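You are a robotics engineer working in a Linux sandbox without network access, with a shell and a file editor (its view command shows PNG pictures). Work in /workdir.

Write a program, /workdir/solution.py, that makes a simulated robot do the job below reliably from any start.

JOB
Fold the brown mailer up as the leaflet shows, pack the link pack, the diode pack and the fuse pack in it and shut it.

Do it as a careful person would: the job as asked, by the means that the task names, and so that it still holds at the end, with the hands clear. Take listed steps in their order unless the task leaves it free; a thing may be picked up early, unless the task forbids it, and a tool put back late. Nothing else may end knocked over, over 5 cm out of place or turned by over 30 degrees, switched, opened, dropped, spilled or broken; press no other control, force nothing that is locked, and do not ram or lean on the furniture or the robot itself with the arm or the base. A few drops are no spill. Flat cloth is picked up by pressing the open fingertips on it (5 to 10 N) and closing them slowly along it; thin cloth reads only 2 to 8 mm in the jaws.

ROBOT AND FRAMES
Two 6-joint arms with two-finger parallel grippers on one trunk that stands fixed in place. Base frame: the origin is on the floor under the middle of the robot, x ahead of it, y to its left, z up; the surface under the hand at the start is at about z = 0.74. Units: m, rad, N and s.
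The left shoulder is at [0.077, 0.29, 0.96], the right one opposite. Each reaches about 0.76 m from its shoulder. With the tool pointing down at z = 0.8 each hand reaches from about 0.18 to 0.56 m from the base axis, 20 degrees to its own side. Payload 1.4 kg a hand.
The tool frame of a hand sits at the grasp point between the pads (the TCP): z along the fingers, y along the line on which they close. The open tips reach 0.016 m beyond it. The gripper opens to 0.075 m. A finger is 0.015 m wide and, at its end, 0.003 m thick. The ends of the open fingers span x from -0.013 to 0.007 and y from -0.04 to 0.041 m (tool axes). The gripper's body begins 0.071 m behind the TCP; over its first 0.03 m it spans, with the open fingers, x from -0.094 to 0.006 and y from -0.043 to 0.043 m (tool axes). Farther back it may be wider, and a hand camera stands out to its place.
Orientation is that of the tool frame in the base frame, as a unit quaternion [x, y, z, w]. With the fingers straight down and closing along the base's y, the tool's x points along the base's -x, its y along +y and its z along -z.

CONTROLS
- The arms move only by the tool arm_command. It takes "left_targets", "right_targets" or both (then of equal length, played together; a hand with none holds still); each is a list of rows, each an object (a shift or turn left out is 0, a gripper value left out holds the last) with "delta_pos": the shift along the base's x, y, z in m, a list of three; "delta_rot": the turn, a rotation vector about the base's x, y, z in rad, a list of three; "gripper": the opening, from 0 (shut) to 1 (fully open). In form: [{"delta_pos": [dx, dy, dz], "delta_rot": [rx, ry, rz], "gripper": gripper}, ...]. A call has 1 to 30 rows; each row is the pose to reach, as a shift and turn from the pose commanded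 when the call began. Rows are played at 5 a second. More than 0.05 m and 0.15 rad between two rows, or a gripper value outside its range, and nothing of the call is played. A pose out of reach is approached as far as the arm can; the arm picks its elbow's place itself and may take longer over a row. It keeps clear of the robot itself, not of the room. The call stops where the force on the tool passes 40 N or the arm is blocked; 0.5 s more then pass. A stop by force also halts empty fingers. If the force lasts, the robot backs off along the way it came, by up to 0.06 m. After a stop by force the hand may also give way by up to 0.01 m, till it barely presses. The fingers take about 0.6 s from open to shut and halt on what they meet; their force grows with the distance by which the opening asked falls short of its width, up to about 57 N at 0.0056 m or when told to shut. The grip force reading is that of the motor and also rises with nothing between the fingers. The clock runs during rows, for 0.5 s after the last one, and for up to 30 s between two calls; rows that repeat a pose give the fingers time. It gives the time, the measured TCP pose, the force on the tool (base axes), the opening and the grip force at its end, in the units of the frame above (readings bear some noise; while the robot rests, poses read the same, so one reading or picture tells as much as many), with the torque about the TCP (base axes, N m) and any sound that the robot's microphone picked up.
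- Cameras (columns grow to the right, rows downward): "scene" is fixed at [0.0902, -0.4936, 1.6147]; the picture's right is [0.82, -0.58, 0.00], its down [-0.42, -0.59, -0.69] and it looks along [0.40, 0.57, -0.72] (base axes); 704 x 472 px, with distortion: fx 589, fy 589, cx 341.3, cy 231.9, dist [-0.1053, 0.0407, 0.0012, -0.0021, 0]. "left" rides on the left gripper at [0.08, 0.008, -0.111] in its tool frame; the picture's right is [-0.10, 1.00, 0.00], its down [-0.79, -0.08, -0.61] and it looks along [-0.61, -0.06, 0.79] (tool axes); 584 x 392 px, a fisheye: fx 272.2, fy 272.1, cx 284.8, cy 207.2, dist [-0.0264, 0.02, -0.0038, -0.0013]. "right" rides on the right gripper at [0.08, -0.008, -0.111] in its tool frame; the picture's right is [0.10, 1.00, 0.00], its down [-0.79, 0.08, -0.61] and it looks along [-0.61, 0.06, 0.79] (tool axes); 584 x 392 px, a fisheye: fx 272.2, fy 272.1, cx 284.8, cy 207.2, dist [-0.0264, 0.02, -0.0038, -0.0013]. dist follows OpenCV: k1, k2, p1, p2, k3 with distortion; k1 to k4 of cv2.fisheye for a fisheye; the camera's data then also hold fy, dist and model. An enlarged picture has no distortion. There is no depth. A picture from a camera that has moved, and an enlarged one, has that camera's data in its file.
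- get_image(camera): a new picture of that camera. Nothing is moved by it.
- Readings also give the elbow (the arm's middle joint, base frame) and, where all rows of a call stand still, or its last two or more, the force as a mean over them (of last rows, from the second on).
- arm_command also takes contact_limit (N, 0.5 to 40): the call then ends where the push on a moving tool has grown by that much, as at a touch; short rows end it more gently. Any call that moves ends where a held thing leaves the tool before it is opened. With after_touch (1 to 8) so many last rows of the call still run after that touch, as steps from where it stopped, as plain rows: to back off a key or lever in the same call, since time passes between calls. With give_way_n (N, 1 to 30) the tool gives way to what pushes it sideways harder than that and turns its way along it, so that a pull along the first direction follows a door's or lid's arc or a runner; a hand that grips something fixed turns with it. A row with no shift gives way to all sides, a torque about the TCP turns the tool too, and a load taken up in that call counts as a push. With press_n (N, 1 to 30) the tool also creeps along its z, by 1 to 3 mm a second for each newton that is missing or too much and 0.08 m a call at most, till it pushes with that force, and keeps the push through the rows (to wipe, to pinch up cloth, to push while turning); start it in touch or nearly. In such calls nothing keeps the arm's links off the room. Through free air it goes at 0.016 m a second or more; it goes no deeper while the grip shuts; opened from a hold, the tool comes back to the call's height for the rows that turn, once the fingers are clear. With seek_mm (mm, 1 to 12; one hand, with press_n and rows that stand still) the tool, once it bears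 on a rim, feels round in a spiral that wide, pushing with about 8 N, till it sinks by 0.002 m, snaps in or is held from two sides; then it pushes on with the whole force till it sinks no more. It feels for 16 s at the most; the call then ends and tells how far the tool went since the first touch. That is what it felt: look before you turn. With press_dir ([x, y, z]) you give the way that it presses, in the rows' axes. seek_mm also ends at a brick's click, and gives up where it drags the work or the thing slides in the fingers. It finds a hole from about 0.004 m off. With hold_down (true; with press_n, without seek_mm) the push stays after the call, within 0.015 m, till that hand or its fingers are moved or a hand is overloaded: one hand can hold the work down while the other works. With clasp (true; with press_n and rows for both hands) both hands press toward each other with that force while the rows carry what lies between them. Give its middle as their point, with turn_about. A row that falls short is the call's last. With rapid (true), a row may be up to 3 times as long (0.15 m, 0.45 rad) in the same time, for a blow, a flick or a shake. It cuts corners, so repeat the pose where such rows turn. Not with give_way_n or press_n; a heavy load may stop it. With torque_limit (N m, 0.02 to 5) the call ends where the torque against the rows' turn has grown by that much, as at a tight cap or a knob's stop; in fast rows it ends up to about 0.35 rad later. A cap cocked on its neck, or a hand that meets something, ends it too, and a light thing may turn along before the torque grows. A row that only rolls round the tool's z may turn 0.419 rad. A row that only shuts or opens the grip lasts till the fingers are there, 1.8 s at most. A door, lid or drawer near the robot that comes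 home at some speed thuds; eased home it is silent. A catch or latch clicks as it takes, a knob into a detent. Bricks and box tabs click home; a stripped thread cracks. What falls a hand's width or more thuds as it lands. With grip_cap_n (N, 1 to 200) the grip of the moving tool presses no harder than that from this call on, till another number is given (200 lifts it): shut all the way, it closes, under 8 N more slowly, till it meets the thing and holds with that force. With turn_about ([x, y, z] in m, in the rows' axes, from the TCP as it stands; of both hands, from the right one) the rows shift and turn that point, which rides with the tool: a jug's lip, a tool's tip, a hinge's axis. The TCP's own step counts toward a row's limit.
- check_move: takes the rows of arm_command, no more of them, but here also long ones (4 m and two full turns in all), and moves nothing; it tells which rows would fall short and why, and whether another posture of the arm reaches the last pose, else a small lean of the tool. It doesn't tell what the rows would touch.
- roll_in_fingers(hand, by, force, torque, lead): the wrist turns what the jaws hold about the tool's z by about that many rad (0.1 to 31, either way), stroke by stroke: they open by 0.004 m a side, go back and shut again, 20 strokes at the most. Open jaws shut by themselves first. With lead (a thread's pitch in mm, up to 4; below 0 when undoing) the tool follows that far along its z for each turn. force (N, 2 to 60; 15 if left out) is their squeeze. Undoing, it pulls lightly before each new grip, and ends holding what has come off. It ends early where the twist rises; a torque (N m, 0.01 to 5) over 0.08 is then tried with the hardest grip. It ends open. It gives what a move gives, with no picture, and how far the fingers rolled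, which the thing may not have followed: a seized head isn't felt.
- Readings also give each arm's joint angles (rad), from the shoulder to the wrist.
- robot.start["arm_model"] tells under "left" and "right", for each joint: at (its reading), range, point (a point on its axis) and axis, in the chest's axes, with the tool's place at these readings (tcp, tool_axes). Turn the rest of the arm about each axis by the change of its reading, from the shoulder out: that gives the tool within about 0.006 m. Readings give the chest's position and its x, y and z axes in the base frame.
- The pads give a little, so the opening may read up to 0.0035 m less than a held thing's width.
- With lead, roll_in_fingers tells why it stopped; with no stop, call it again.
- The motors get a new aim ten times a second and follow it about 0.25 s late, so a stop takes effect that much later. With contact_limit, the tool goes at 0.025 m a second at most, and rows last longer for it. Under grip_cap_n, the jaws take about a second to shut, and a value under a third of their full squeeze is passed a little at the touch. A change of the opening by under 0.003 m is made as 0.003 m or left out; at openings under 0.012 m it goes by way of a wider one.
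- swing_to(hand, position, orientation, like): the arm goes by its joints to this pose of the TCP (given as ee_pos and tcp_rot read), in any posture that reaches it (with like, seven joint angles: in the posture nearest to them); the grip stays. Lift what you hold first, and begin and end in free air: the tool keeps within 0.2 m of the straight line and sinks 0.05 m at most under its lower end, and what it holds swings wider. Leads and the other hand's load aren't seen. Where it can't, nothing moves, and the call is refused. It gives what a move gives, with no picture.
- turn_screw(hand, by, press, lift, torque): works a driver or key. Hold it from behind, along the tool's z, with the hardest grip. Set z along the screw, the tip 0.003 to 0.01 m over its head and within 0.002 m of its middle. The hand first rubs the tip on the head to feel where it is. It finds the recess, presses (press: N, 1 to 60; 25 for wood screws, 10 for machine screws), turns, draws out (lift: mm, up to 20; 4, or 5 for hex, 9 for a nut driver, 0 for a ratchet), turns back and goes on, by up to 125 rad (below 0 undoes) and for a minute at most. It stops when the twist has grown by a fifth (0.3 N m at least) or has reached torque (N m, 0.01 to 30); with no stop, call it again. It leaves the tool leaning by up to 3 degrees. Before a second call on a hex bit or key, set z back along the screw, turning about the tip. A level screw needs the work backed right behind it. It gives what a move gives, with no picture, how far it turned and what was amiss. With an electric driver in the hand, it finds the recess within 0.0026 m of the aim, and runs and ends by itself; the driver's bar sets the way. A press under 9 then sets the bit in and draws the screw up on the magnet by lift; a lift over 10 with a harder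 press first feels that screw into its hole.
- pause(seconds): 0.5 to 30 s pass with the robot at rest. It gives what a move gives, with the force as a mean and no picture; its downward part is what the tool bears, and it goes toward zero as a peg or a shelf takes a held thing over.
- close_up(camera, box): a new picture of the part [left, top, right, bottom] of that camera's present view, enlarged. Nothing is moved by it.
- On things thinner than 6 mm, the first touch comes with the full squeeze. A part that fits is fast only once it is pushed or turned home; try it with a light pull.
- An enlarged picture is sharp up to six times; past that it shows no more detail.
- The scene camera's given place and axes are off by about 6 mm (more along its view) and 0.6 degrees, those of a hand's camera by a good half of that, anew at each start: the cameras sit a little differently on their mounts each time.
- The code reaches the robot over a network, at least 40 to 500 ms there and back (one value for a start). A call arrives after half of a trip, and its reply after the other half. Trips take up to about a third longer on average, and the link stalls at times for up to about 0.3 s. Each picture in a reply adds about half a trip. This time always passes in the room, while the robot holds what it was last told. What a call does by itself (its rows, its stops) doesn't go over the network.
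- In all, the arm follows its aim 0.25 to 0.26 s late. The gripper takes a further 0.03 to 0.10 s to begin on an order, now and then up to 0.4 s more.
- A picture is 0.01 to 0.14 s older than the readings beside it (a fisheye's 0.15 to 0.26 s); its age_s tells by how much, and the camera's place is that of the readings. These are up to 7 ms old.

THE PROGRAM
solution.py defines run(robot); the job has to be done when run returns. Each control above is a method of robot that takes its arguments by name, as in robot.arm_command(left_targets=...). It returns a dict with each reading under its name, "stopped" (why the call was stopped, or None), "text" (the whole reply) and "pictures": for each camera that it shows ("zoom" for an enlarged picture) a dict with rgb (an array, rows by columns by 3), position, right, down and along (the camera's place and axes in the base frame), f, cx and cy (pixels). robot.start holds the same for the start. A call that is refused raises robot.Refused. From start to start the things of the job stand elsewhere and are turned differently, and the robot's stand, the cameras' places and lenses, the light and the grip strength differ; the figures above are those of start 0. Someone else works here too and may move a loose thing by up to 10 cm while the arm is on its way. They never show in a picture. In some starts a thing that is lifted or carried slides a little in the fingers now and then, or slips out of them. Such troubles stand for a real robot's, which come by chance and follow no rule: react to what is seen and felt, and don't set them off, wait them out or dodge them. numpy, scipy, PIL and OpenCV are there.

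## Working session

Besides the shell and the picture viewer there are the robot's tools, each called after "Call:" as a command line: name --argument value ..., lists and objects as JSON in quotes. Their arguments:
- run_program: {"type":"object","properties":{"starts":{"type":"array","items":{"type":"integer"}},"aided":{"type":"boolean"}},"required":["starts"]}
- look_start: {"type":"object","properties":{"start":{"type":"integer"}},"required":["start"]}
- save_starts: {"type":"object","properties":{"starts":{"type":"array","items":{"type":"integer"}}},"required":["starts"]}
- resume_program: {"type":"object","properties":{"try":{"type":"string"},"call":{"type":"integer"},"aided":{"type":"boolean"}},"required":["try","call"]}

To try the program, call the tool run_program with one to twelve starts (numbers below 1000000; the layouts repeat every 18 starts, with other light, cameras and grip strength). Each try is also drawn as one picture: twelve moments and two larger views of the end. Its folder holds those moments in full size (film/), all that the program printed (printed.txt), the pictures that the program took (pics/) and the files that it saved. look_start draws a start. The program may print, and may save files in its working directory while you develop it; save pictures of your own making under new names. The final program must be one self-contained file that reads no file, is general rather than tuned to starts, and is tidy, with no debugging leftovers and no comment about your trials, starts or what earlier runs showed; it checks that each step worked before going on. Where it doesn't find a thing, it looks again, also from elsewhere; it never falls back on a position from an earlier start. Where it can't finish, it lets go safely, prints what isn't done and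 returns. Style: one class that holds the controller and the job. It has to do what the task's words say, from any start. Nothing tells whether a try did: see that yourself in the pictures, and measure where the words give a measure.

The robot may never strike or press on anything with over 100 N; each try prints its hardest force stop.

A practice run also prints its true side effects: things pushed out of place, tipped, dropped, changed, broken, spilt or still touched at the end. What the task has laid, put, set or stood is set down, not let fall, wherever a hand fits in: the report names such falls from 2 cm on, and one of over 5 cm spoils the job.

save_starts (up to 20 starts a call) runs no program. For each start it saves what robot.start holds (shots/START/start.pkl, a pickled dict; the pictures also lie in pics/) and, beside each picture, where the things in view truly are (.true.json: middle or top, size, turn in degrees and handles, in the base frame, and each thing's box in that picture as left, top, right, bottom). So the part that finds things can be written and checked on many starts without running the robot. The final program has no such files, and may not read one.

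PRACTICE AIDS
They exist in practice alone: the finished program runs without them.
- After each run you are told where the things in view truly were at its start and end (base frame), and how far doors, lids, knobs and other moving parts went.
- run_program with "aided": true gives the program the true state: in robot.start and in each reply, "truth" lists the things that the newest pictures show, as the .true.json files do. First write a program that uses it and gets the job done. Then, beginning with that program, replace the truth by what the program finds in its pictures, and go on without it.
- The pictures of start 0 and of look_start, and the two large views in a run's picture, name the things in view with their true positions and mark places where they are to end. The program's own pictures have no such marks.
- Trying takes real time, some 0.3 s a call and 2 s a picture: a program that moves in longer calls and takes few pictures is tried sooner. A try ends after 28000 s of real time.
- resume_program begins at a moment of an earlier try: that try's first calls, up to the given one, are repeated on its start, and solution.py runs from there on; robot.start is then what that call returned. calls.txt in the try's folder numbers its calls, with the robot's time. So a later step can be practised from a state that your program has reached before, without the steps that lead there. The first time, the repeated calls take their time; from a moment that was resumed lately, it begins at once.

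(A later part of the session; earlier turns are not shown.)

Call:
run_program --starts '[18,20,22,24,25,26,31,35]' --aided true

```text
start 18: the program ran to its end; ended at 589 s after 279 calls; force stops 0; side effects: none; picture: runs/076_start18/film.png
truly, at the start (base frame, m): brown mailer middle [0.42, 0.045, 0.741], turned -96.0 degrees; link pack middle [0.505, -0.244, 0.748], turned 4.0 degrees; brown mailer inside top [0.424, 0.045, 0.743], turned -96.0 degrees; diode pack middle [0.607, -0.185, 0.748], turned 57.0 degrees; fuse pack middle [0.552, 0.317, 0.748], turned -154.0 degrees; two-stud strip middle [0.36, -0.405, 0.745], turned -5.0 degrees; brown mailer left front ear middle [0.346, 0.178, 0.741], turned to -0.0 degrees (shut 90.0, open 0.0); orange riser middle [0.45, -0.4, 0.745], turned -86.0 degrees; brown mailer front wall middle [0.332, 0.054, 0.741], turned to 0.0 degrees (shut 90.0, open 0.0); three-stud strip middle [0.4, -0.35, 0.745], turned 1.0 degrees; brown mailer left outer wall middle [0.434, 0.181, 0.741], turned to -0.0 degrees (shut 90.0, open 0.0); brown mailer left wall top middle [0.438, 0.216, 0.741], turned to 0.0 degrees (shut 90.0, open 0.0); beige fuse middle [0.415, -0.715, 0.745], turned -2.0 degrees; brown mailer left inner wall middle [0.441, 0.251, 0.741], turned to 0.0 degrees (shut 90.0, open 0.0); four-stud strip middle [0.38, -0.3, 0.745], turned -3.0 degrees; orange riser middle [0.54, -0.39, 0.745], turned -95.0 degrees
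truly, at the end (base frame, m): brown mailer middle [0.389, 0.067, 0.741], turned -87.0 degrees; link pack middle [0.505, -0.244, 0.748], turned 4.0 degrees; brown mailer inside top [0.393, 0.067, 0.743], turned -87.0 degrees; diode pack middle [0.607, -0.234, 0.748], turned 56.0 degrees; fuse pack middle [0.552, 0.317, 0.748], turned -154.0 degrees; brown mailer right inner wall middle [0.395, -0.065, 0.821], turned to 76.6 degrees (shut 90.0, open 0.0); brown mailer right wall top middle [0.396, -0.082, 0.793], turned to 1.6 degrees (shut 90.0, open 0.0); brown mailer left lid wing middle [0.441, 0.186, 0.862], turned to 0.3 degrees (shut 90.0, open 0.0); brown mailer right lid wing middle [0.449, -0.046, 0.862], turned to 5.5 degrees (shut 90.0, open 0.0); brown mailer left wall top middle [0.385, 0.167, 0.807], turned to 89.6 degrees (shut 90.0, open 0.0); brown mailer right outer wall middle [0.395, -0.058, 0.766], turned to 48.4 degrees (shut 90.0, open 0.0); brown mailer right front ear middle [0.362, -0.036, 0.773], turned to 86.5 degrees (shut 90.0, open 0.0); brown mailer left outer wall middle [0.384, 0.17, 0.774], turned to 89.6 degrees (shut 90.0, open 0.0); brown mailer left inner wall middle [0.385, 0.163, 0.775], turned to 89.8 degrees (shut 90.0, open 0.0); brown mailer right back ear middle [0.425, -0.031, 0.773], turned to 91.1 degrees (shut 90.0, open 0.0); four-stud strip middle [0.38, -0.3, 0.745], turned -3.0 degrees
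truly, parts that move: brown mailer left front ear turns from 90 (shut) to 0 (open) degrees: -0 at the start, -25.4 to 148.8 on the way, 89.5 at the end; brown mailer front wall turns from 90 (shut) to 0 (open) degrees: 0 at the start, 0 to 145.7 on the way, 89.1 at the end; brown mailer left outer wall turns from 90 (shut) to 0 (open) degrees: -0 at the start, -0.1 to 90.4 on the way, 89.6 at the end; brown mailer left wall top turns from 90 (shut) to 0 (open) degrees: 0 at the start, -0.4 to 90.5 on the way, 89.6 at the end; brown mailer left inner wall turns from 90 (shut) to 0 (open) degrees: 0 at the start, 0 to 136.9 on the way, 89.8 at the end; brown mailer right front ear turns from 90 (shut) to 0 (open) degrees: -0 at the start, -25.4 to 149.2 on the way, 86.5 at the end; brown mailer right wall top turns from 90 (shut) to 0 (open) degrees: 0 at the start, -5.8 to 13.3 on the way, 1.6 at the end; brown mailer right inner wall turns from 90 (shut) to 0 (open) degrees: 0 at the start, -0.1 to 134.1 on the way, 76.6 at the end
Setback: the inner wall did not come down inside the ears
Setback: the inner wall did not come down inside the ears
Setback: the inner wall did not come down inside the ears
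Setback: the inner wall did not come down inside the ears
Stopped: the inner wall did not come down inside the ears. Not done: roll in the right side, pack the link pack, pack the diode pack, pack the fuse pack, fold the tuck flap, fold the right wing, fold the left wing, shut the lid
END roll in the right side 279 589  box(-8,-4)1 lfe=90 lo=90 lt=90 li=90 rfe=86 rbe=91 ro=48 rt=2 ri=77 rw=6

start 20: the program ran to its end; ended at 359 s after 181 calls; force stops 0; side effects: mailer on the floor; picture: runs/076_start20/film.png
truly, at the start (base frame, m): brown mailer middle [0.419, 0.091, 0.741], turned -120.0 degrees; link pack middle [0.435, -0.182, 0.748], turned 157.0 degrees; brown mailer inside top [0.422, 0.089, 0.743], turned -120.0 degrees; diode pack middle [0.638, -0.166, 0.748], turned 0.0 degrees; fuse pack middle [0.706, 0.369, 0.748], turned -11.0 degrees; brown mailer left front ear middle [0.404, 0.243, 0.741], turned to -0.0 degrees (shut 90.0, open 0.0); brown mailer front wall middle [0.342, 0.134, 0.741], turned to 0.0 degrees (shut 90.0, open 0.0); brown mailer left outer wall middle [0.486, 0.209, 0.741], turned to -0.0 degrees (shut 90.0, open 0.0); brown mailer left wall top middle [0.504, 0.24, 0.741], turned to 0.0 degrees (shut 90.0, open 0.0); two-stud strip middle [0.36, -0.355, 0.745], turned -5.0 degrees; brown mailer left inner wall middle [0.521, 0.271, 0.741], turned to 0.0 degrees (shut 90.0, open 0.0); beige fuse middle [0.415, -0.665, 0.745], turned -2.0 degrees; orange riser middle [0.45, -0.35, 0.745], turned -86.0 degrees; brown mailer left back ear middle [0.557, 0.156, 0.741], turned to 0.0 degrees (shut 90.0, open 0.0); three-stud strip middle [0.4, -0.3, 0.745], turned 1.0 degrees; brown mailer right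 front ear middle [0.281, 0.025, 0.741], turned to -0.0 degrees (shut 90.0, open 0.0)
truly, at the end (base frame, m): brown mailer middle [0.41, 0.225, 0.032], turned -68.0 degrees; link pack middle [0.452, -0.23, 0.748], turned 157.0 degrees; diode pack middle [0.607, -0.189, 0.748], turned 0.0 degrees; fuse pack middle [0.706, 0.369, 0.748], turned -11.0 degrees; four-stud strip middle [0.38, -0.25, 0.745], turned -3.0 degrees; three-stud strip middle [0.4, -0.3, 0.745], turned 1.0 degrees; two-stud strip middle [0.36, -0.355, 0.745], turned -5.0 degrees; five-stud strip middle [0.55, -0.265, 0.745], turned 2.0 degrees; orange riser middle [0.45, -0.35, 0.745], turned -86.0 degrees; orange riser middle [0.54, -0.34, 0.745], turned -95.0 degrees
truly, parts that move: brown mailer left front ear turns from 90 (shut) to 0 (open) degrees: -0 at the start, -27.9 to 0.1 on the way, -8.7 at the end; brown mailer front wall turns from 90 (shut) to 0 (open) degrees: 0 at the start, 0 to 146.9 on the way, 88.7 at the end; brown mailer left outer wall turns from 90 (shut) to 0 (open) degrees: -0 at the start, -0.1 to 0.4 on the way, -0.1 at the end; brown mailer left wall top turns from 90 (shut) to 0 (open) degrees: 0 at the start, -0.6 to 0.7 on the way, -0.5 at the end; brown mailer left inner wall turns from 90 (shut) to 0 (open) degrees: 0 at the start, 0 to 49.5 on the way, 20.7 at the end; brown mailer left back ear turns from 90 (shut) to 0 (open) degrees: 0 at the start, 0 to 0.3 on the way, 0.3 at the end; brown mailer right front ear turns from 90 (shut) to 0 (open) degrees: -0 at the start, -27.9 to -0 on the way, -5.6 at the end; brown mailer right inner wall turns from 90 (shut) to 0 (open) degrees: 0 at the start, 0 to 48.7 on the way, 20.2 at the end
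Setback: the grip missed the card
Setback: stopped in row 12 (right hand): the arm was blocked (arm near the robot's body); the commanded pose is now the measured one
Stopped: the mailer was not recognised. Not done: fold the right back ear, fold the right front ear, fold the left back ear, fold the left front ear, roll in the left side, roll in the right side, pack the link pack, pack the diode pack, pack the fuse pack, fold the tuck flap, fold the right wing, fold the left wing, shut the lid
END fold the right back ear 181 359  box(249,101)26 tilt32

start 22: the program ran to its end; ended at 410 s after 197 calls; force stops 1, the hardest at 40 N; side effects: mailer left back ear is still touched; mailer flap is still touched; picture: runs/076_start22/film.png
truly, at the start (base frame, m): brown mailer middle [0.346, 0.033, 0.741], turned -117.0 degrees; link pack middle [0.377, -0.234, 0.748], turned -134.0 degrees; brown mailer inside top [0.349, 0.031, 0.743], turned -117.0 degrees; diode pack middle [0.509, -0.245, 0.748], turned 23.0 degrees; fuse pack middle [0.454, 0.343, 0.748], turned 64.0 degrees; brown mailer left front ear middle [0.324, 0.184, 0.741], turned to -0.0 degrees (shut 90.0, open 0.0); brown mailer left outer wall middle [0.407, 0.154, 0.741], turned to -0.0 degrees (shut 90.0, open 0.0); brown mailer left wall top middle [0.424, 0.186, 0.741], turned to 0.0 degrees (shut 90.0, open 0.0); brown mailer left inner wall middle [0.44, 0.217, 0.741], turned to 0.0 degrees (shut 90.0, open 0.0); brown mailer front wall middle [0.266, 0.073, 0.741], turned to 0.0 degrees (shut 90.0, open 0.0); brown mailer left back ear middle [0.48, 0.104, 0.741], turned to 0.0 degrees (shut 90.0, open 0.0); brown mailer right inner wall middle [0.251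, -0.152, 0.741], turned to 0.0 degrees (shut 90.0, open 0.0); brown mailer right wall top middle [0.267, -0.12, 0.741], turned to 0.0 degrees (shut 90.0, open 0.0); brown mailer right outer wall middle [0.284, -0.088, 0.741], turned to -0.0 degrees (shut 90.0, open 0.0); brown mailer right back ear middle [0.367, -0.118, 0.741], turned to 0.0 degrees (shut 90.0, open 0.0); brown mailer back wall middle [0.425, -0.008, 0.741], turned to -0.0 degrees (shut 90.0, open 0.0)
truly, at the end (base frame, m): brown mailer middle [0.268, 0.053, 0.776], turned -84.0 degrees; link pack middle [0.379, -0.273, 0.748], turned -134.0 degrees; brown mailer inside top [0.272, 0.054, 0.775], turned -84.0 degrees; diode pack middle [0.509, -0.245, 0.748], turned 23.0 degrees; fuse pack middle [0.483, 0.34, 0.748], turned 63.0 degrees; brown mailer left lid wing middle [0.395, 0.184, 0.795], turned to -1.2 degrees (shut 90.0, open 0.0); brown mailer left back ear middle [0.33, 0.186, 0.745], turned to -1.0 degrees (shut 90.0, open 0.0); brown mailer left outer wall middle [0.253, 0.189, 0.777], turned to 0.7 degrees (shut 90.0, open 0.0); brown mailer right inner wall middle [0.297, -0.15, 0.786], turned to 21.0 degrees (shut 90.0, open 0.0); brown mailer left wall top middle [0.25, 0.224, 0.777], turned to -0.1 degrees (shut 90.0, open 0.0); brown mailer lid middle [0.407, 0.069, 0.795], turned to 49.8 degrees (shut 90.0, open 0.0); brown mailer back wall middle [0.345, 0.062, 0.746], turned to 44.0 degrees (shut 90.0, open 0.0); brown mailer left inner wall middle [0.253, 0.258, 0.786], turned to 20.4 degrees (shut 90.0, open 0.0); brown mailer right wall top middle [0.287, -0.117, 0.777], turned to -0.7 degrees (shut 90.0, open 0.0); brown mailer right front ear middle [0.272, -0.05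, 0.824], turned to 83.2 degrees (shut 90.0, open 0.0); brown mailer right outer wall middle [0.283, -0.082, 0.776], turned to 0.3 degrees (shut 90.0, open 0.0)
truly, parts that move: brown mailer left front ear turns from 90 (shut) to 0 (open) degrees: -0 at the start, -29.5 to 0.1 on the way, -13.5 at the end; brown mailer left outer wall turns from 90 (shut) to 0 (open) degrees: -0 at the start, -0.1 to 1.1 on the way, 0.7 at the end; brown mailer left wall top turns from 90 (shut) to 0 (open) degrees: 0 at the start, -0.6 to 0.9 on the way, -0.1 at the end; brown mailer left inner wall turns from 90 (shut) to 0 (open) degrees: 0 at the start, 0 to 49.4 on the way, 20.4 at the end; brown mailer front wall turns from 90 (shut) to 0 (open) degrees: 0 at the start, 0 to 147.5 on the way, 84.4 at the end; brown mailer left back ear turns from 90 (shut) to 0 (open) degrees: 0 at the start, -1 to 1.7 on the way, -1 at the end; brown mailer right inner wall turns from 90 (shut) to 0 (open) degrees: 0 at the start, 0 to 50.3 on the way, 21 at the end; brown mailer right wall top turns from 90 (shut) to 0 (open) degrees: 0 at the start, -0.9 to 0.9 on the way, -0.7 at the end
Stopped: the mailer was not recognised. Not done: fold the left back ear, fold the left front ear, roll in the left side, roll in the right side, pack the link pack, pack the diode pack, pack the fuse pack, fold the tuck flap, fold the right wing, fold the left wing, shut the lid
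The left hand is not clear: stopped in row 6 (left hand): the force on the tool passed its limit at 40 N (the readings are from after the stop); the commanded pose is now the measured one
END fold the left back ear 197 410  box(-117,3)3 tilt37 back=44 lid=50 lbe=-1 lo=1 li=20 lw=-1 rfe=83 rt=-1 ri=21

start 24: the program ran to its end; ended at 637 s after 287 calls; force stops 0; side effects: mailer right front ear is still touched; mailer left front ear is still touched; picture: runs/076_start24/film.png
truly, at the start (base frame, m): brown mailer middle [0.436, 0.152, 0.741], turned -88.0 degrees; link pack middle [0.569, -0.149, 0.748], turned 9.0 degrees; brown mailer inside top [0.44, 0.152, 0.743], turned -88.0 degrees; diode pack middle [0.621, -0.051, 0.748], turned -139.0 degrees; fuse pack middle [0.551, 0.445, 0.748], turned -116.0 degrees; brown mailer right front ear middle [0.353, 0.024, 0.741], turned to -0.0 degrees (shut 90.0, open 0.0); brown mailer left front ear middle [0.344, 0.274, 0.741], turned to -0.0 degrees (shut 90.0, open 0.0); brown mailer right inner wall middle [0.443, -0.055, 0.741], turned to 0.0 degrees (shut 90.0, open 0.0); brown mailer front wall middle [0.347, 0.149, 0.741], turned to 0.0 degrees (shut 90.0, open 0.0); four-stud strip middle [0.38, -0.2, 0.745], turned -3.0 degrees; brown mailer right wall top middle [0.442, -0.02, 0.741], turned to 0.0 degrees (shut 90.0, open 0.0); brown mailer right outer wall middle [0.441, 0.016, 0.741], turned to -0.0 degrees (shut 90.0, open 0.0); brown mailer left outer wall middle [0.431, 0.288, 0.741], turned to -0.0 degrees (shut 90.0, open 0.0); brown mailer left wall top middle [0.43, 0.324, 0.741], turned to 0.0 degrees (shut 90.0, open 0.0); three-stud strip middle [0.4,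 -0.25, 0.745], turned 1.0 degrees; brown mailer left inner wall middle [0.429, 0.359, 0.741], turned to 0.0 degrees (shut 90.0, open 0.0)
truly, at the end (base frame, m): brown mailer middle [0.224, 0.13, 0.745], turned -90.0 degrees; link pack middle [0.579, -0.181, 0.748], turned 9.0 degrees; brown mailer inside top [0.228, 0.13, 0.746], turned -90.0 degrees; diode pack middle [0.655, -0.129, 0.748], turned -140.0 degrees; fuse pack middle [0.551, 0.445, 0.748], turned -116.0 degrees; brown mailer left lid wing middle [0.369, 0.247, 0.811], turned to -1.1 degrees (shut 90.0, open 0.0); brown mailer left back ear middle [0.309, 0.256, 0.752], turned to 0.9 degrees (shut 90.0, open 0.0); brown mailer right lid wing middle [0.367, 0.015, 0.813], turned to 8.2 degrees (shut 90.0, open 0.0); four-stud strip middle [0.38, -0.2, 0.745], turned -3.0 degrees; brown mailer tuck flap middle [0.41, 0.131, 0.884], turned to 1.2 degrees (shut 90.0, open 0.0); brown mailer left inner wall middle [0.223, 0.335, 0.756], turned to 20.6 degrees (shut 90.0, open 0.0); brown mailer right inner wall middle [0.226, -0.076, 0.753], turned to 13.0 degrees (shut 90.0, open 0.0); brown mailer right back ear middle [0.31, 0.006, 0.752], turned to 0.4 degrees (shut 90.0, open 0.0); brown mailer left wall top middle [0.223, 0.302, 0.745], turned to -0.1 degrees (shut 90.0, open 0.0); brown mailer lid middle [0.369, 0.131, 0.811], turned to 40.5 degrees (shut 90.0, open 0.0); brown mailer left outer wall middle [0.223, 0.266, 0.745], turned to -0.0 degrees (shut 90.0, open 0.0)
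truly, parts that move: brown mailer right front ear turns from 90 (shut) to 0 (open) degrees: -0 at the start, -27.9 to -0 on the way, -12.5 at the end; brown mailer left front ear turns from 90 (shut) to 0 (open) degrees: -0 at the start, -27.9 to 0.1 on the way, -12.5 at the end; brown mailer right inner wall turns from 90 (shut) to 0 (open) degrees: 0 at the start, 0 to 13.1 on the way, 13 at the end; brown mailer front wall turns from 90 (shut) to 0 (open) degrees: 0 at the start, 0 to 146.8 on the way, 87.7 at the end; brown mailer right wall top turns from 90 (shut) to 0 (open) degrees: 0 at the start, -1 to 0.9 on the way, -0.7 at the end; brown mailer right outer wall turns from 90 (shut) to 0 (open) degrees: -0 at the start, -0.1 to 0.6 on the way, 0.6 at the end; brown mailer left outer wall turns from 90 (shut) to 0 (open) degrees: -0 at the start, -0.1 to 0.8 on the way, -0 at the end; brown mailer left wall top turns from 90 (shut) to 0 (open) degrees: 0 at the start, -0.1 to 0.4 on the way, -0.1 at the end
Setback: the fuse pack was not found
Setback: the fuse pack was not found
Stopped: the mailer was not recognised. Not done: fold the right back ear, fold the right front ear, fold the left back ear, fold the left front ear, roll in the left side, roll in the right side, pack the link pack, pack the diode pack, pack the fuse pack, fold the tuck flap, fold the right wing, fold the left wing, shut the lid
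END fold the right back ear 287 637  box(-178,40)-0 tilt4 lid=40 tuck=1 lbe=1 li=21 lw=-1 ri=13 rw=8

start 25: the program ran to its end; ended at 394 s after 179 calls; force stops 1, the hardest at 40 N; side effects: mailer on the floor; picture: runs/076_start25/film.png
truly, at the start (base frame, m): brown mailer middle [0.43, 0.164, 0.741], turned -76.0 degrees; link pack middle [0.488, -0.142, 0.748], turned 161.0 degrees; brown mailer inside top [0.434, 0.165, 0.743], turned -76.0 degrees; diode pack middle [0.692, -0.064, 0.748], turned 170.0 degrees; fuse pack middle [0.656, 0.393, 0.748], turned -175.0 degrees; brown mailer left outer wall middle [0.397, 0.296, 0.741], turned to -0.0 degrees (shut 90.0, open 0.0); brown mailer left wall top middle [0.388, 0.331, 0.741], turned to 0.0 degrees (shut 90.0, open 0.0); brown mailer left front ear middle [0.315, 0.264, 0.741], turned to -0.0 degrees (shut 90.0, open 0.0); brown mailer left inner wall middle [0.38, 0.365, 0.741], turned to 0.0 degrees (shut 90.0, open 0.0); brown mailer right front ear middle [0.376, 0.021, 0.741], turned to -0.0 degrees (shut 90.0, open 0.0); brown mailer left back ear middle [0.485, 0.307, 0.741], turned to 0.0 degrees (shut 90.0, open 0.0); brown mailer front wall middle [0.344, 0.142, 0.741], turned to 0.0 degrees (shut 90.0, open 0.0); brown mailer back wall middle [0.517, 0.186, 0.741], turned to -0.0 degrees (shut 90.0, open 0.0); brown mailer right outer wall middle [0.464, 0.032, 0.741], turned to -0.0 degrees (shut 90.0, open 0.0); brown mailer right wall top middle [0.472, -0.003, 0.741], turned to 0.0 degrees (shut 90.0, open 0.0); brown mailer right inner wall middle [0.481, -0.037, 0.741], turned to 0.0 degrees (shut 90.0, open 0.0)
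truly, at the end (base frame, m): brown mailer middle [0.44, 0.035, 0.029], turned -96.0 degrees; link pack middle [0.482, -0.175, 0.748], turned 157.0 degrees; brown mailer inside top [0.444, 0.035, 0.028], turned -96.0 degrees; diode pack middle [0.559, -0.214, 0.762], turned 163.0 degrees; fuse pack middle [0.656, 0.393, 0.748], turned -175.0 degrees; four-stud strip middle [0.43, -0.2, 0.745], turned -3.0 degrees; three-stud strip middle [0.45, -0.25, 0.745], turned 1.0 degrees; two-stud strip middle [0.41, -0.305, 0.745], turned -5.0 degrees; orange riser middle [0.5, -0.3, 0.745], turned -86.0 degrees; five-stud strip middle [0.589, -0.24, 0.745], turned -10.0 degrees; orange riser middle [0.59, -0.29, 0.745], turned -95.0 degrees
truly, parts that move: brown mailer left outer wall turns from 90 (shut) to 0 (open) degrees: -0 at the start, -0.1 to 3.4 on the way, 0.9 at the end; brown mailer left wall top turns from 90 (shut) to 0 (open) degrees: 0 at the start, -0.5 to 2.6 on the way, 1.3 at the end; brown mailer left front ear turns from 90 (shut) to 0 (open) degrees: -0 at the start, -21.4 to -0 on the way, -6.5 at the end; brown mailer left inner wall turns from 90 (shut) to 0 (open) degrees: 0 at the start, 0 to 50.4 on the way, 22.8 at the end; brown mailer right front ear turns from 90 (shut) to 0 (open) degrees: -0 at the start, -21.4 to 0.3 on the way, -8.4 at the end; brown mailer left back ear turns from 90 (shut) to 0 (open) degrees: 0 at the start, -0.7 to 0.1 on the way, -0.7 at the end; brown mailer front wall turns from 90 (shut) to 0 (open) degrees: 0 at the start, 0 to 144.2 on the way, 114.8 at the end; brown mailer back wall turns from 90 (shut) to 0 (open) degrees: -0 at the start, -0.1 to 71.9 on the way, 30.5 at the end
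Setback: stopped in row 4 (right hand): the force on the tool passed its limit at 40 N (the readings are from after the stop); the commanded pose is now the measured one
Setback: the grip missed the card
Stopped: the mailer was not recognised. Not done: fold the right back ear, fold the right front ear, fold the left back ear, fold the left front ear, roll in the left side, roll in the right side, pack the link pack, pack the diode pack, pack the fuse pack, fold the tuck flap, fold the right wing, fold the left wing, shut the lid
END fold the right back ear 179 394  box(229,149)22 tilt28

start 26: the program ran to its end; ended at 1207 s after 574 calls; force stops 2, the hardest at 42 N; side effects: none; picture: runs/076_start26/film.png
truly, at the start (base frame, m): brown mailer middle [0.271, 0.025, 0.741], turned -75.0 degrees; link pack middle [0.402, -0.242, 0.748], turned 46.0 degrees; brown mailer inside top [0.275, 0.026, 0.743], turned -75.0 degrees; diode pack middle [0.564, -0.249, 0.748], turned 40.0 degrees; fuse pack middle [0.508, 0.243, 0.748], turned 64.0 degrees; brown mailer right inner wall middle [0.323, -0.175, 0.741], turned to 0.0 degrees (shut 90.0, open 0.0); brown mailer right wall top middle [0.315, -0.141, 0.741], turned to 0.0 degrees (shut 90.0, open 0.0); brown mailer right outer wall middle [0.305, -0.106, 0.741], turned to -0.0 degrees (shut 90.0, open 0.0); brown mailer right back ear middle [0.387, -0.074, 0.741], turned to 0.0 degrees (shut 90.0, open 0.0); brown mailer right front ear middle [0.218, -0.118, 0.741], turned to -0.0 degrees (shut 90.0, open 0.0); four-stud strip middle [0.28, -0.35, 0.745], turned -3.0 degrees; brown mailer right lid wing middle [0.471, -0.043, 0.741], turned to 0.0 degrees (shut 90.0,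 open 0.0); brown mailer left outer wall middle [0.237, 0.157, 0.741], turned to -0.0 degrees (shut 90.0, open 0.0); five-stud strip middle [0.45, -0.365, 0.745], turned 2.0 degrees; brown mailer back wall middle [0.357, 0.048, 0.741], turned to -0.0 degrees (shut 90.0, open 0.0); brown mailer left back ear middle [0.324, 0.168, 0.741], turned to 0.0 degrees (shut 90.0, open 0.0)
truly, at the end (base frame, m): brown mailer middle [0.462, 0.184, 0.741], turned -126.0 degrees; link pack middle [0.44, 0.131, 0.751], turned -36.0 degrees; brown mailer inside top [0.465, 0.182, 0.743], turned -126.0 degrees; diode pack middle [0.47, 0.174, 0.751], turned -36.0 degrees; fuse pack middle [0.501, 0.215, 0.751], turned 144.0 degrees; brown mailer tuck flap middle [0.418, 0.215, 0.888], turned to 16.6 degrees (shut 90.0, open 0.0); brown mailer front wall middle [0.416, 0.217, 0.774], turned to 90.0 degrees (shut 90.0, open 0.0); brown mailer lid middle [0.474, 0.175, 0.842], turned to 50.4 degrees (shut 90.0, open 0.0); brown mailer right wall top middle [0.404, 0.102, 0.806], turned to 93.8 degrees (shut 90.0, open 0.0); brown mailer left wall top middle [0.52, 0.265, 0.806], turned to 94.2 degrees (shut 90.0, open 0.0); brown mailer right lid wing middle [0.407, 0.081, 0.842], turned to -1.5 degrees (shut 90.0, open 0.0); brown mailer left lid wing middle [0.541, 0.27, 0.841], turned to 1.1 degrees (shut 90.0, open 0.0); brown mailer right inner wall middle [0.406, 0.106, 0.774], turned to 85.6 degrees (shut 90.0, open 0.0); brown mailer right outer wall middle [0.402, 0.1, 0.774], turned to 89.6 degrees (shut 90.0, open 0.0); brown mailer left inner wall middle [0.518, 0.262, 0.774], turned to 85.2 degrees (shut 90.0, open 0.0); brown mailer left outer wall middle [0.522,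 0.268, 0.774], turned to 89.6 degrees (shut 90.0, open 0.0)
truly, parts that move: brown mailer right inner wall turns from 90 (shut) to 0 (open) degrees: 0 at the start, 0 to 135.6 on the way, 85.6 at the end; brown mailer right wall top turns from 90 (shut) to 0 (open) degrees: 0 at the start, -0.9 to 95 on the way, 93.8 at the end; brown mailer right outer wall turns from 90 (shut) to 0 (open) degrees: -0 at the start, -0.1 to 90.5 on the way, 89.6 at the end; brown mailer right back ear turns from 90 (shut) to 0 (open) degrees: 0 at the start, -0.2 to 167.4 on the way, 89.5 at the end; brown mailer right front ear turns from 90 (shut) to 0 (open) degrees: -0 at the start, -27.9 to 147.5 on the way, 89.5 at the end; brown mailer right lid wing turns from 90 (shut) to 0 (open) degrees: 0 at the start, -10.5 to 21.2 on the way, -1.5 at the end; brown mailer left outer wall turns from 90 (shut) to 0 (open) degrees: -0 at the start, -0.1 to 90.4 on the way, 89.6 at the end; brown mailer back wall turns from 90 (shut) to 0 (open) degrees: -0 at the start, -0.1 to 92.4 on the way, 89.1 at the end
Setback: the front did not stay folded
Setback: the front did not stay folded
Setback: stopped in row 3 (left hand): the force on the tool passed its limit at 42 N (the readings are from after the stop); the commanded pose is now the measured one
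Setback: the right top did not stay folded
Setback: the tuck did not stay folded
Setback: the grip missed the card
Stopped: the mailer was not recognised. Not done: fold the right wing, fold the left wing, shut the lid
END fold the right wing 574 1207  box(-10,38)-34 front=90 lid=50 tuck=17 lo=90 lt=94 li=85 lw=1 ro=90 rt=94 ri=86 rw=-2

start 31: the program ran to its end; ended at 387 s after 177 calls; force stops 0; side effects: mailer is still touched; mailer right side is still touched; mailer left side is still touched; picture: runs/076_start31/film.png
truly, at the start (base frame, m): brown mailer middle [0.413, 0.042, 0.741], turned -102.0 degrees; link pack middle [0.526, -0.263, 0.748], turned 15.0 degrees; brown mailer inside top [0.417, 0.041, 0.743], turned -102.0 degrees; diode pack middle [0.66, -0.188, 0.748], turned 40.0 degrees; fuse pack middle [0.656, 0.285, 0.748], turned -26.0 degrees; brown mailer left front ear middle [0.354, 0.183, 0.741], turned to -0.0 degrees (shut 90.0, open 0.0); two-stud strip middle [0.36, -0.455, 0.745], turned -5.0 degrees; brown mailer left outer wall middle [0.442, 0.175, 0.741], turned to -0.0 degrees (shut 90.0, open 0.0); brown mailer left wall top middle [0.45, 0.21, 0.741], turned to 0.0 degrees (shut 90.0, open 0.0); brown mailer front wall middle [0.326, 0.061, 0.741], turned to 0.0 degrees (shut 90.0, open 0.0); brown mailer left inner wall middle [0.457, 0.244, 0.741], turned to 0.0 degrees (shut 90.0, open 0.0); three-stud strip middle [0.4, -0.4, 0.745], turned 1.0 degrees; orange riser middle [0.45, -0.45, 0.745], turned -86.0 degrees; brown mailer left back ear middle [0.525, 0.145, 0.741], turned to 0.0 degrees (shut 90.0, open 0.0); four-stud strip middle [0.38, -0.35, 0.745], turned -3.0 degrees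; brown mailer back wall middle [0.5, 0.023, 0.741], turned to -0.0 degrees (shut 90.0, open 0.0)
truly, at the end (base frame, m): brown mailer middle [0.16, 0.113, 0.779], turned -90.0 degrees; link pack middle [0.526, -0.263, 0.748], turned 15.0 degrees; brown mailer inside top [0.161, 0.113, 0.775], turned -90.0 degrees; diode pack middle [0.63, -0.243, 0.748], turned 40.0 degrees; fuse pack middle [0.656, 0.285, 0.748], turned -26.0 degrees; brown mailer left front ear middle [0.195, 0.238, 0.839], turned to -9.6 degrees (shut 90.0, open 0.0); brown mailer tuck flap middle [0.307, 0.113, 0.812], turned to 1.1 degrees (shut 90.0, open 0.0); brown mailer left lid wing middle [0.254, 0.229, 0.747], turned to 1.2 degrees (shut 90.0, open 0.0); brown mailer right front ear middle [0.195, -0.012, 0.837], turned to -5.2 degrees (shut 90.0, open 0.0); brown mailer left inner wall middle [0.174, 0.318, 0.778], turned to 21.8 degrees (shut 90.0, open 0.0); brown mailer right inner wall middle [0.171, -0.092, 0.778], turned to 20.1 degrees (shut 90.0, open 0.0); brown mailer left wall top middle [0.161, 0.285, 0.779], turned to -0.2 degrees (shut 90.0, open 0.0); brown mailer front wall middle [0.197, 0.113, 0.834], turned to 87.2 degrees (shut 90.0, open 0.0); brown mailer left outer wall middle [0.161, 0.249, 0.779], turned to 1.0 degrees (shut 90.0, open 0.0); brown mailer right lid wing middle [0.252, -0.003, 0.749], turned to 7.4 degrees (shut 90.0, open 0.0); brown mailer lid middle [0.254, 0.113, 0.747], turned to 65.7 degrees (shut 90.0, open 0.0)
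truly, parts that move: brown mailer left front ear turns from 90 (shut) to 0 (open) degrees: -0 at the start, -24.6 to -0 on the way, -9.6 at the end; brown mailer left outer wall turns from 90 (shut) to 0 (open) degrees: -0 at the start, -0.1 to 2.4 on the way, 1 at the end; brown mailer left wall top turns from 90 (shut) to 0 (open) degrees: 0 at the start, -0.6 to 0.8 on the way, -0.2 at the end; brown mailer front wall turns from 90 (shut) to 0 (open) degrees: 0 at the start, 0 to 145.4 on the way, 87.2 at the end; brown mailer left inner wall turns from 90 (shut) to 0 (open) degrees: 0 at the start, -0.1 to 50.4 on the way, 21.8 at the end; brown mailer left back ear turns from 90 (shut) to 0 (open) degrees: 0 at the start, 0 to 1.3 on the way, 0.5 at the end; brown mailer back wall turns from 90 (shut) to 0 (open) degrees: -0 at the start, -0.1 to 89.9 on the way, 62.1 at the end; brown mailer right front ear turns from 90 (shut) to 0 (open) degrees: -0 at the start, -24.6 to 0.2 on the way, -5.2 at the end
Setback: the grip missed the card
Stopped: the mailer was not recognised. Not done: fold the right front ear, fold the left back ear, fold the left front ear, roll in the left side, roll in the right side, pack the link pack, pack the diode pack, pack the fuse pack, fold the tuck flap, fold the right wing, fold the left wing, shut the lid
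END fold the right front ear 177 387  box(-128,45)-1 tilt94 front=87 lid=66 tuck=1 lfe=-10 lo=1 li=22 lw=1 rfe=-5 ri=20 rw=7

start 35: the program ran to its end; ended at 372 s after 189 calls; force stops 0; side effects: mailer front is still touched; mailer right front ear is still touched; mailer flap is still touched; mailer right dust is still touched; picture: runs/076_start35/film.png
truly, at the start (base frame, m): brown mailer middle [0.392, 0.054, 0.741], turned -126.0 degrees; link pack middle [0.3, -0.24, 0.748], turned -41.0 degrees; brown mailer inside top [0.395, 0.051, 0.743], turned -126.0 degrees; diode pack middle [0.494, -0.282, 0.748], turned 77.0 degrees; fuse pack middle [0.655, 0.283, 0.748], turned -61.0 degrees; brown mailer front wall middle [0.32, 0.106, 0.741], turned to 0.0 degrees (shut 90.0, open 0.0); brown mailer right inner wall middle [0.271, -0.114, 0.741], turned to 0.0 degrees (shut 90.0, open 0.0); brown mailer right wall top middle [0.292, -0.086, 0.741], turned to 0.0 degrees (shut 90.0, open 0.0); brown mailer right outer wall middle [0.313, -0.057, 0.741], turned to -0.0 degrees (shut 90.0, open 0.0); brown mailer right front ear middle [0.248, 0.003, 0.741], turned to -0.0 degrees (shut 90.0, open 0.0); brown mailer left front ear middle [0.394, 0.206, 0.741], turned to -0.0 degrees (shut 90.0, open 0.0); brown mailer right back ear middle [0.39, -0.099, 0.741], turned to 0.0 degrees (shut 90.0, open 0.0); brown mailer left outer wall middle [0.471, 0.164, 0.741], turned to -0.0 degrees (shut 90.0, open 0.0); brown mailer back wall middle [0.464, 0.002, 0.741], turned to -0.0 degrees (shut 90.0, open 0.0); brown mailer right lid wing middle [0.468, -0.144, 0.741], turned to 0.0 degrees (shut 90.0, open 0.0); brown mailer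 left wall top middle [0.492, 0.193, 0.741], turned to 0.0 degrees (shut 90.0, open 0.0)
truly, at the end (base frame, m): brown mailer middle [0.148, 0.101, 0.619], turned -86.0 degrees; link pack middle [0.3, -0.24, 0.748], turned -41.0 degrees; brown mailer inside top [0.15, 0.103, 0.623], turned -86.0 degrees; diode pack middle [0.494, -0.282, 0.748], turned 77.0 degrees; fuse pack middle [0.655, 0.283, 0.748], turned -61.0 degrees; brown mailer tuck flap middle [0.171, 0.237, 0.821], turned to -0.7 degrees (shut 90.0, open 0.0); brown mailer lid middle [0.185, 0.192, 0.752], turned to 17.8 degrees (shut 90.0, open 0.0); brown mailer right lid wing middle [0.18, 0.096, 0.813], turned to 30.3 degrees (shut 90.0, open 0.0); four-stud strip middle [0.33, -0.35, 0.745], turned -3.0 degrees; brown mailer right inner wall middle [0.153, -0.066, 0.739], turned to 21.1 degrees (shut 90.0, open 0.0); brown mailer left lid wing middle [0.178, 0.288, 0.688], turned to -1.0 degrees (shut 90.0, open 0.0); brown mailer right wall top middle [0.159, -0.042, 0.714], turned to -0.7 degrees (shut 90.0, open 0.0); brown mailer right back ear middle [0.198, 0.04, 0.747], turned to 0.1 degrees (shut 90.0, open 0.0); brown mailer back wall middle [0.19, 0.144, 0.68], turned to 34.6 degrees (shut 90.0, open 0.0); three-stud strip middle [0.35, -0.4, 0.745], turned 1.0 degrees; brown mailer right outer wall middle [0.157, -0.012, 0.694], turned to -0.1 degrees (shut 90.0, open 0.0)
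truly, parts that move: brown mailer front wall turns from 90 (shut) to 0 (open) degrees: 0 at the start, 0 to 145.6 on the way, 117.6 at the end; brown mailer right inner wall turns from 90 (shut) to 0 (open) degrees: 0 at the start, 0 to 50.4 on the way, 21.1 at the end; brown mailer right wall top turns from 90 (shut) to 0 (open) degrees: 0 at the start, -0.8 to 0.7 on the way, -0.7 at the end; brown mailer right outer wall turns from 90 (shut) to 0 (open) degrees: -0 at the start, -0.1 to 0.9 on the way, -0.1 at the end; brown mailer right front ear turns from 90 (shut) to 0 (open) degrees: -0 at the start, -25.3 to 0.1 on the way, -9 at the end; brown mailer left front ear turns from 90 (shut) to 0 (open) degrees: -0 at the start, -25.3 to 3.7 on the way, -1.6 at the end; brown mailer right back ear turns from 90 (shut) to 0 (open) degrees: 0 at the start, 0 to 0.1 on the way, 0.1 at the end; brown mailer left outer wall turns from 90 (shut) to 0 (open) degrees: -0 at the start, -0.1 to 1 on the way, 0.2 at the end
Setback: the left inner did not stay folded
Setback: the grip missed the card
Setback: stopped in row 12 (right hand): the arm was blocked (arm near the robot's body); the commanded pose is now the measured one
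Setback: stopped in row 9 (right hand): the arm was blocked (arm near the robot's body); the commanded pose is now the measured one
Setback: stopped in row 9 (right hand): the arm was blocked (arm near the robot's body); the commanded pose is now the measured one
Stopped: stopped in row 9 (right hand): the arm was blocked (arm near the robot's body); the commanded pose is now the measured one. Not done: fold the right back ear, fold the right front ear, fold the left back ear, fold the left front ear, roll in the left side, roll in the right side, pack the link pack, pack the diode pack, pack the fuse pack, fold the tuck flap, fold the right wing, fold the left wing, shut the lid
END fold the right back ear 189 372  box(5,-12)6 tilt54 back=35 lid=18 tuck=-1 lw=-1 rt=-1 ri=21 rw=30
```

```bash
cd /workdir; python3 dev/lg.py 076_start20 7 8 0 26 | cut -c1-190; python3 dev/lg.py 076_start31 7 8 8 26 | cut -c1-190
```

```text
== 7 raise the back wall call 126 t 216
127 fork_wing R(174,178,91)e(-2,4,-3)g60f[-9,-1,2] L(-58,62,93)e(-2,2,-3)g44f[-4,1,0] box(-1,-1)0
128 fork_wing L(-60,61,45)e(-3,1,-1)g44f[1,0,3]
129 grip L(-56,60,44)e(0,-0,-2)g2.6f[0,2,5] box(-2,-2)0 front=90
SLACK? 130 [803. 447.]
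130 fork_wing L(-45,61,142)e(2,1,-3)g2.6f[-6,0,-2] R(175,170,38)e(-1,1,-1)g60f[-5,1,3] box(-1,-1)0 tilt18 front=83
SLACK? 131 [1605.  974.] YES
132 fork_wing R(175,111,27)e(-1,-3,-6)g59f[-9,2,3] box(-4,-2)0 tilt18
133 fork_wing L(-66,62,45)e(-10,2,-1)g2.6f[0,2,5] R(165,108,45)e(4,-0,-17)g60f[-7,1,2] box(-13,2)1 tilt7 front=100 rw=3
134 grip R(162,106,50)e(0,-2,-12)g2.0f[-3,1,2] box(-11,1)1 tilt1 front=94 back=9 lid=15 rw=24
135 fork_wing L(-55,58,96)e(2,-2,5)g22f[0,0,-4] box(-12,2)1 tilt2 front=87
136 raise_back L(-12,-2,87)e(-4,-2,-1)g0.0f[-4,4,0] box(-13,2)1 tilt3
137 pin L(-15,-0,1)e(-7,-0,-2)g0.0f[0,-1,21] box(-12,2)1 back=14 lid=12
LOC v40 [ 0.361  0.096 -2.042] 3.9s 0.81 off(-1,-3)1.3
139 raise_back R(80,115,123)e(8,4,-3)g2.0f[6,3,-1] box(-2,-3)1 back=72 lid=10 rw=11
140 raise_back R(73,116,118)e(13,5,-7)g2.0f[6,3,10] lid=13 rw=13
141 unpin L(-4,-10,92)e(0,-4,3)g0.0f[-1,-1,-5]
142 raise_back L(-41,199,124)e(-1,-1,4)g0.0f[6,1,-1]
143 take_hold R(70,116,118)e(17,5,-8)g2.2f[6,3,12] lid=16
LOC v41 [ 0.359  0.095 -1.262] 0.3s 0.99 off(-0,-3)0.6 back=72/74 lid=17/12 rw=12/8
== 8 fold the right back ear call 145 t 257
146 grip_from_side L(78,138,182)e(2,-0,-2)g54f[-7,-2,-2] box(-0,-2)1
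147 grip_from_side L(75,82,109)e(-1,-1,5)g54f[6,3,-1]
148 grip L(78,82,107)e(2,-1,2)g2.3f[3,1,0] box(-3,-0)-0 back=70 lid=18 rw=11
149 take_hold L(70,85,99)e(11,2,-8)g2.6f[9,-2,9] R(75,112,118)e(8,-4,1)g2.2f[1,0,6] box(-11,-5)4 back=62 lid=29 lw=-6 rw=14
150 release R(75,164,191)e(-1,-3,-7)g35f[-1,-2,-3] box(-47,1)1 back=53 lid=33 lw=-3 rw=8
110 fork_wing L(-54,57,92)e(3,-3,1)g22f[0,1,-2] box(-4,3)1 tilt8 front=86
111 raise_back L(-7,-1,83)e(1,-1,-5)g0.0f[-4,4,0] box(-5,3)1 tilt9
112 pin L(-10,3,-1)e(-2,3,-4)g0.0f[-1,0,21] box(-2,5)1 back=26 lid=1
LOC v30 [ 0.37   0.071 -4.214] 4.4s 0.82 off(1,-1)0.6 front=86/89
114 raise_back R(72,113,117)e(1,3,-3)g2.2f[8,1,-3] box(1,-1)1 back=80 rw=10
115 raise_back R(67,114,114)e(3,3,-6)g2.2f[5,2,9] back=82
116 unpin L(-4,-4,87)e(3,0,-0)g0.0f[0,0,-2]
117 raise_back L(-37,200,120)e(3,0,0)g0.0f[6,0,1]
118 take_hold R(60,114,114)e(1,4,-8)g2.2f[5,2,10]
LOC v31 [ 0.368  0.07  -3.076] 0.3s 0.99 off(3,-1)-0.5 lid=2/-0 rw=9/6
== 8 fold the right back ear call 120 t 239
121 grip_from_side L(69,137,181)e(6,-1,-6)g55f[-6,-3,-1] box(2,-1)-1 back=85
122 grip_from_side L(62,81,104)e(-1,-2,-2)g55f[7,3,-1] lw=-2
123 grip L(65,81,104)e(2,-2,-3)g2.4f[6,3,0] box(1,0)-1 lw=2 rw=8
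124 take_hold L(62,85,100)e(2,2,-7)g2.4f[8,2,12] R(58,113,119)e(-1,-1,4)g2.2f[2,2,-4] back=87
125 release R(57,165,202)e(-1,-3,3)g35f[-1,-3,-3]
LOC v32 [ 0.367  0.07  -2.728] 0.1s 0.98 off(2,-0)-0.9
128 steady L(61,83,100)e(2,-0,-7)g2.4f[7,1,13] box(2,-0)-1
```

```bash
cd /workdir; python3 dev/lg.py 076_start31 8 9 8 34 | cut -c1-170; for r in 18 22 24 25 26 35; do echo "-- $r"; python3 dev/lg.py 076_start$r 7 8 | grep "SLACK\|pin L\|LOC\|take_hold\|RECOVER" | head -8 | cut -c1-170; done; grep -c "YES" runs/076*/log.txt
```

```text
129 grip_front R(-66,60,102)e(-7,-2,-2)g34f[-3,4,1]
130 grip_front R(-67,60,40)e(-8,-2,-4)g34f[1,0,3]
131 grip R(-63,58,41)e(-5,-4,-3)g2.6f[0,1,5] box(0,-0)-1
SLACK? 132 [1497.  786.] YES
133 shift_tray R(-28,77,41)e(-9,-2,-3)g2.6f[-5,-1,6] L(87,78,97)e(-5,6,-10)g2.4f[1,-1,17] box(25,-11)4 front=90 back=82 lid=3
134 steady L(51,91,91)e(-8,8,-16)g2.4f[6,2,27] box(-9,2)1 back=86 lid=-1
135 release R(-73,59,115)e(-9,-2,-6)g34f[0,1,-4] front=86
LOC v33 [0.389 0.059 1.928] 0.1s 0.99 off(2,-3)-0.5 lw=1/-2
139 steady L(58,85,90)e(-1,2,-17)g2.4f[6,-1,28] box(2,-3)-1 back=90
140 fold_back_ear R(83,169,62)e(4,-3,-2)g0.0f[-8,0,1]
141 fold_back_ear R(90,120,16)e(1,-8,2)g0.0f[-8,1,3]
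143 fold_back_ear R(42,61,22)e(10,-11,5)g0.0f[-3,2,4] rbe=169
144 fold_back_ear R(31,165,81)e(7,-5,4)g0.0f[-1,-2,-4] rbe=97
LOC v34 [0.392 0.056 1.937] 0.3s 0.98 off(-1,2)-0.5 lid=-2/3 lw=2/-2
148 steady L(68,89,86)e(7,6,-21)g2.4f[1,2,32] box(-1,2)-1 back=77 lid=11
== 9 fold the right front ear call 148 t 301
149 fold_front_ear R(-60,134,97)e(-0,3,-3)g55f[-4,4,0] box(-90,12)2 tilt44 back=44 lid=74 lw=-1
SLACK? 150 [1249.  767.]
150 fold_front_ear R(-62,137,36)e(-2,7,-4)g55f[1,0,3] box(-98,12)2 tilt33 back=33 rfe=-8
SLACK? 151 [1906. 1262.] YES
152 fold_front_ear R(-52,132,33)e(-1,3,-8)g0.0f[-3,2,2] box(-113,13)2 tilt37 back=36
SLACK? 153 [2258. 1599.] YES
154 grip R(-43,131,33)e(0,4,-9)g0.0f[-4,2,1] box(-112,13)1 tilt37 ro=2
RECOVER the grip missed the card
155 steady L(6,102,36)e(-55,19,-71)g2.2f[5,2,11]
SLACK? 156 [1502. 1073.]
-- 18
SLACK? 99 [597. 252.]
SLACK? 100 [925. 443.]
SLACK? 101 [1113.  696.]
105 pin L(-14,4,0)e(-6,4,-3)g0.0f[-1,0,23] box(-5,3)1 back=21 lid=4
LOC v30 [ 0.362  0.067 -1.796] 4.0s 0.79 off(1,-0)1.7 BAD
109 unpin L(-4,-1,91)e(2,-1,2)g0.0f[0,1,-4]
111 take_hold R(58,116,116)e(-1,2,-7)g2.1f[5,0,8] rw=8
LOC v31 [ 0.361  0.068 -0.918] 0.4s 1.00 off(1,-1)0.8 lid=1/-1 rw=8/5
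-- 22
SLACK? 120 [991. 614.]
SLACK? 121 [633. 293.]
SLACK? 122 [949. 468.]
127 pin L(-12,6,0)e(-4,6,-3)g0.0f[0,1,20] box(-5,3)2 back=22 lid=4
LOC v36 [ 0.344  0.062 -0.768] 4.5s 0.82 off(2,-0)0.4 front=88/91
131 unpin L(-5,3,91)e(0,0,3)g0.0f[-1,0,-4]
133 take_hold R(60,119,114)e(2,5,-8)g2.1f[5,0,7]
LOC v37 [ 0.345  0.064 -0.699] 0.3s 0.99 off(1,-2)0.4 lid=1/-1 rw=9/7
-- 24
SLACK? 233 [621. 286.]
238 pin L(-12,6,2)e(-4,6,-1)g0.0f[0,1,23] box(-4,6)3 back=24 lid=2
LOC v74 [0.339 0.096 2.84 ] 4.9s 0.85 off(1,-0)0.8
242 unpin L(-3,-1,93)e(3,-1,3)g0.0f[-1,0,-3] box(1,-0)-0
244 take_hold R(54,123,112)e(-4,2,-7)g2.1f[5,0,9] box(-2,2)-1 rw=5
LOC v75 [0.335 0.099 1.141] 0.3s 0.99 off(1,-1)0.5 lid=1/0 rw=5/3
250 take_hold L(58,87,104)e(-2,4,-3)g2.4f[6,2,13] R(63,125,115)e(2,1,3)g2.1f[5,0,-3] box(-1,-3)1 back=86
LOC v76 [0.332 0.095 2.626] 0.1s 1.00 off(1,0)-0.0 rw=8/3
-- 25
SLACK? 131 [1903. 1579.]
SLACK? 132 [1558. 1099.]
SLACK? 133 [744. 343.]
SLACK? 134 [1942. 1136.] YES
140 pin L(-16,-1,1)e(-8,-1,-2)g0.0f[0,1,21] box(-21,10)3 back=9
LOC v38 [0.36  0.101 3.341] 4.4s 0.80 off(3,-4)0.8 BAD
144 unpin L(5,-20,91)e(-2,-6,2)g0.0f[1,0,-3] lid=16
146 take_hold R(70,129,124)e(17,5,-10)g2.1f[5,4,12] lid=19
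-- 26
SLACK? 198 [980. 566.]
SLACK? 199 [931. 508.]
SLACK? 200 [874. 210.] YES
207 pin L(-20,4,1)e(-12,4,-2)g0.0f[-3,2,27] box(-11,7)0 back=20 lid=6
LOC v50 [0.323 0.04  2.65 ] 4.6s 0.75 off(4,-1)0.7 BAD front=87/90
211 unpin L(-5,0,85)e(0,3,-4)g0.0f[-1,1,-3]
213 take_hold R(61,117,124)e(3,3,-9)g2.0f[6,0,10] lid=-1
LOC v51 [0.327 0.039 3.51 ] 0.3s 0.98 off(0,0)-0.2 lid=-2/-3 rw=7/5
-- 35
SLACK? 131 [1692. 1372.]
SLACK? 132 [1492. 1073.]
SLACK? 133 [625. 271.]
SLACK? 134 [673. 327.]
SLACK? 135 [1897. 1033.] YES
140 pin L(-11,3,2)e(-3,3,-1)g0.0f[0,0,20] box(-6,1)1 back=17 lid=8
LOC v41 [0.378 0.06  1.168] 4.1s 0.69 off(-1,-4)1.1 BAD
144 unpin L(-2,-5,91)e(4,-2,2)g0.0f[-1,-1,-3] back=72 lid=14
runs/076_start18/log.txt:0
runs/076_start20/log.txt:1
runs/076_start22/log.txt:2
runs/076_start24/log.txt:3
runs/076_start25/log.txt:1
runs/076_start26/log.txt:20
runs/076_start31/log.txt:8
runs/076_start35/log.txt:1
```

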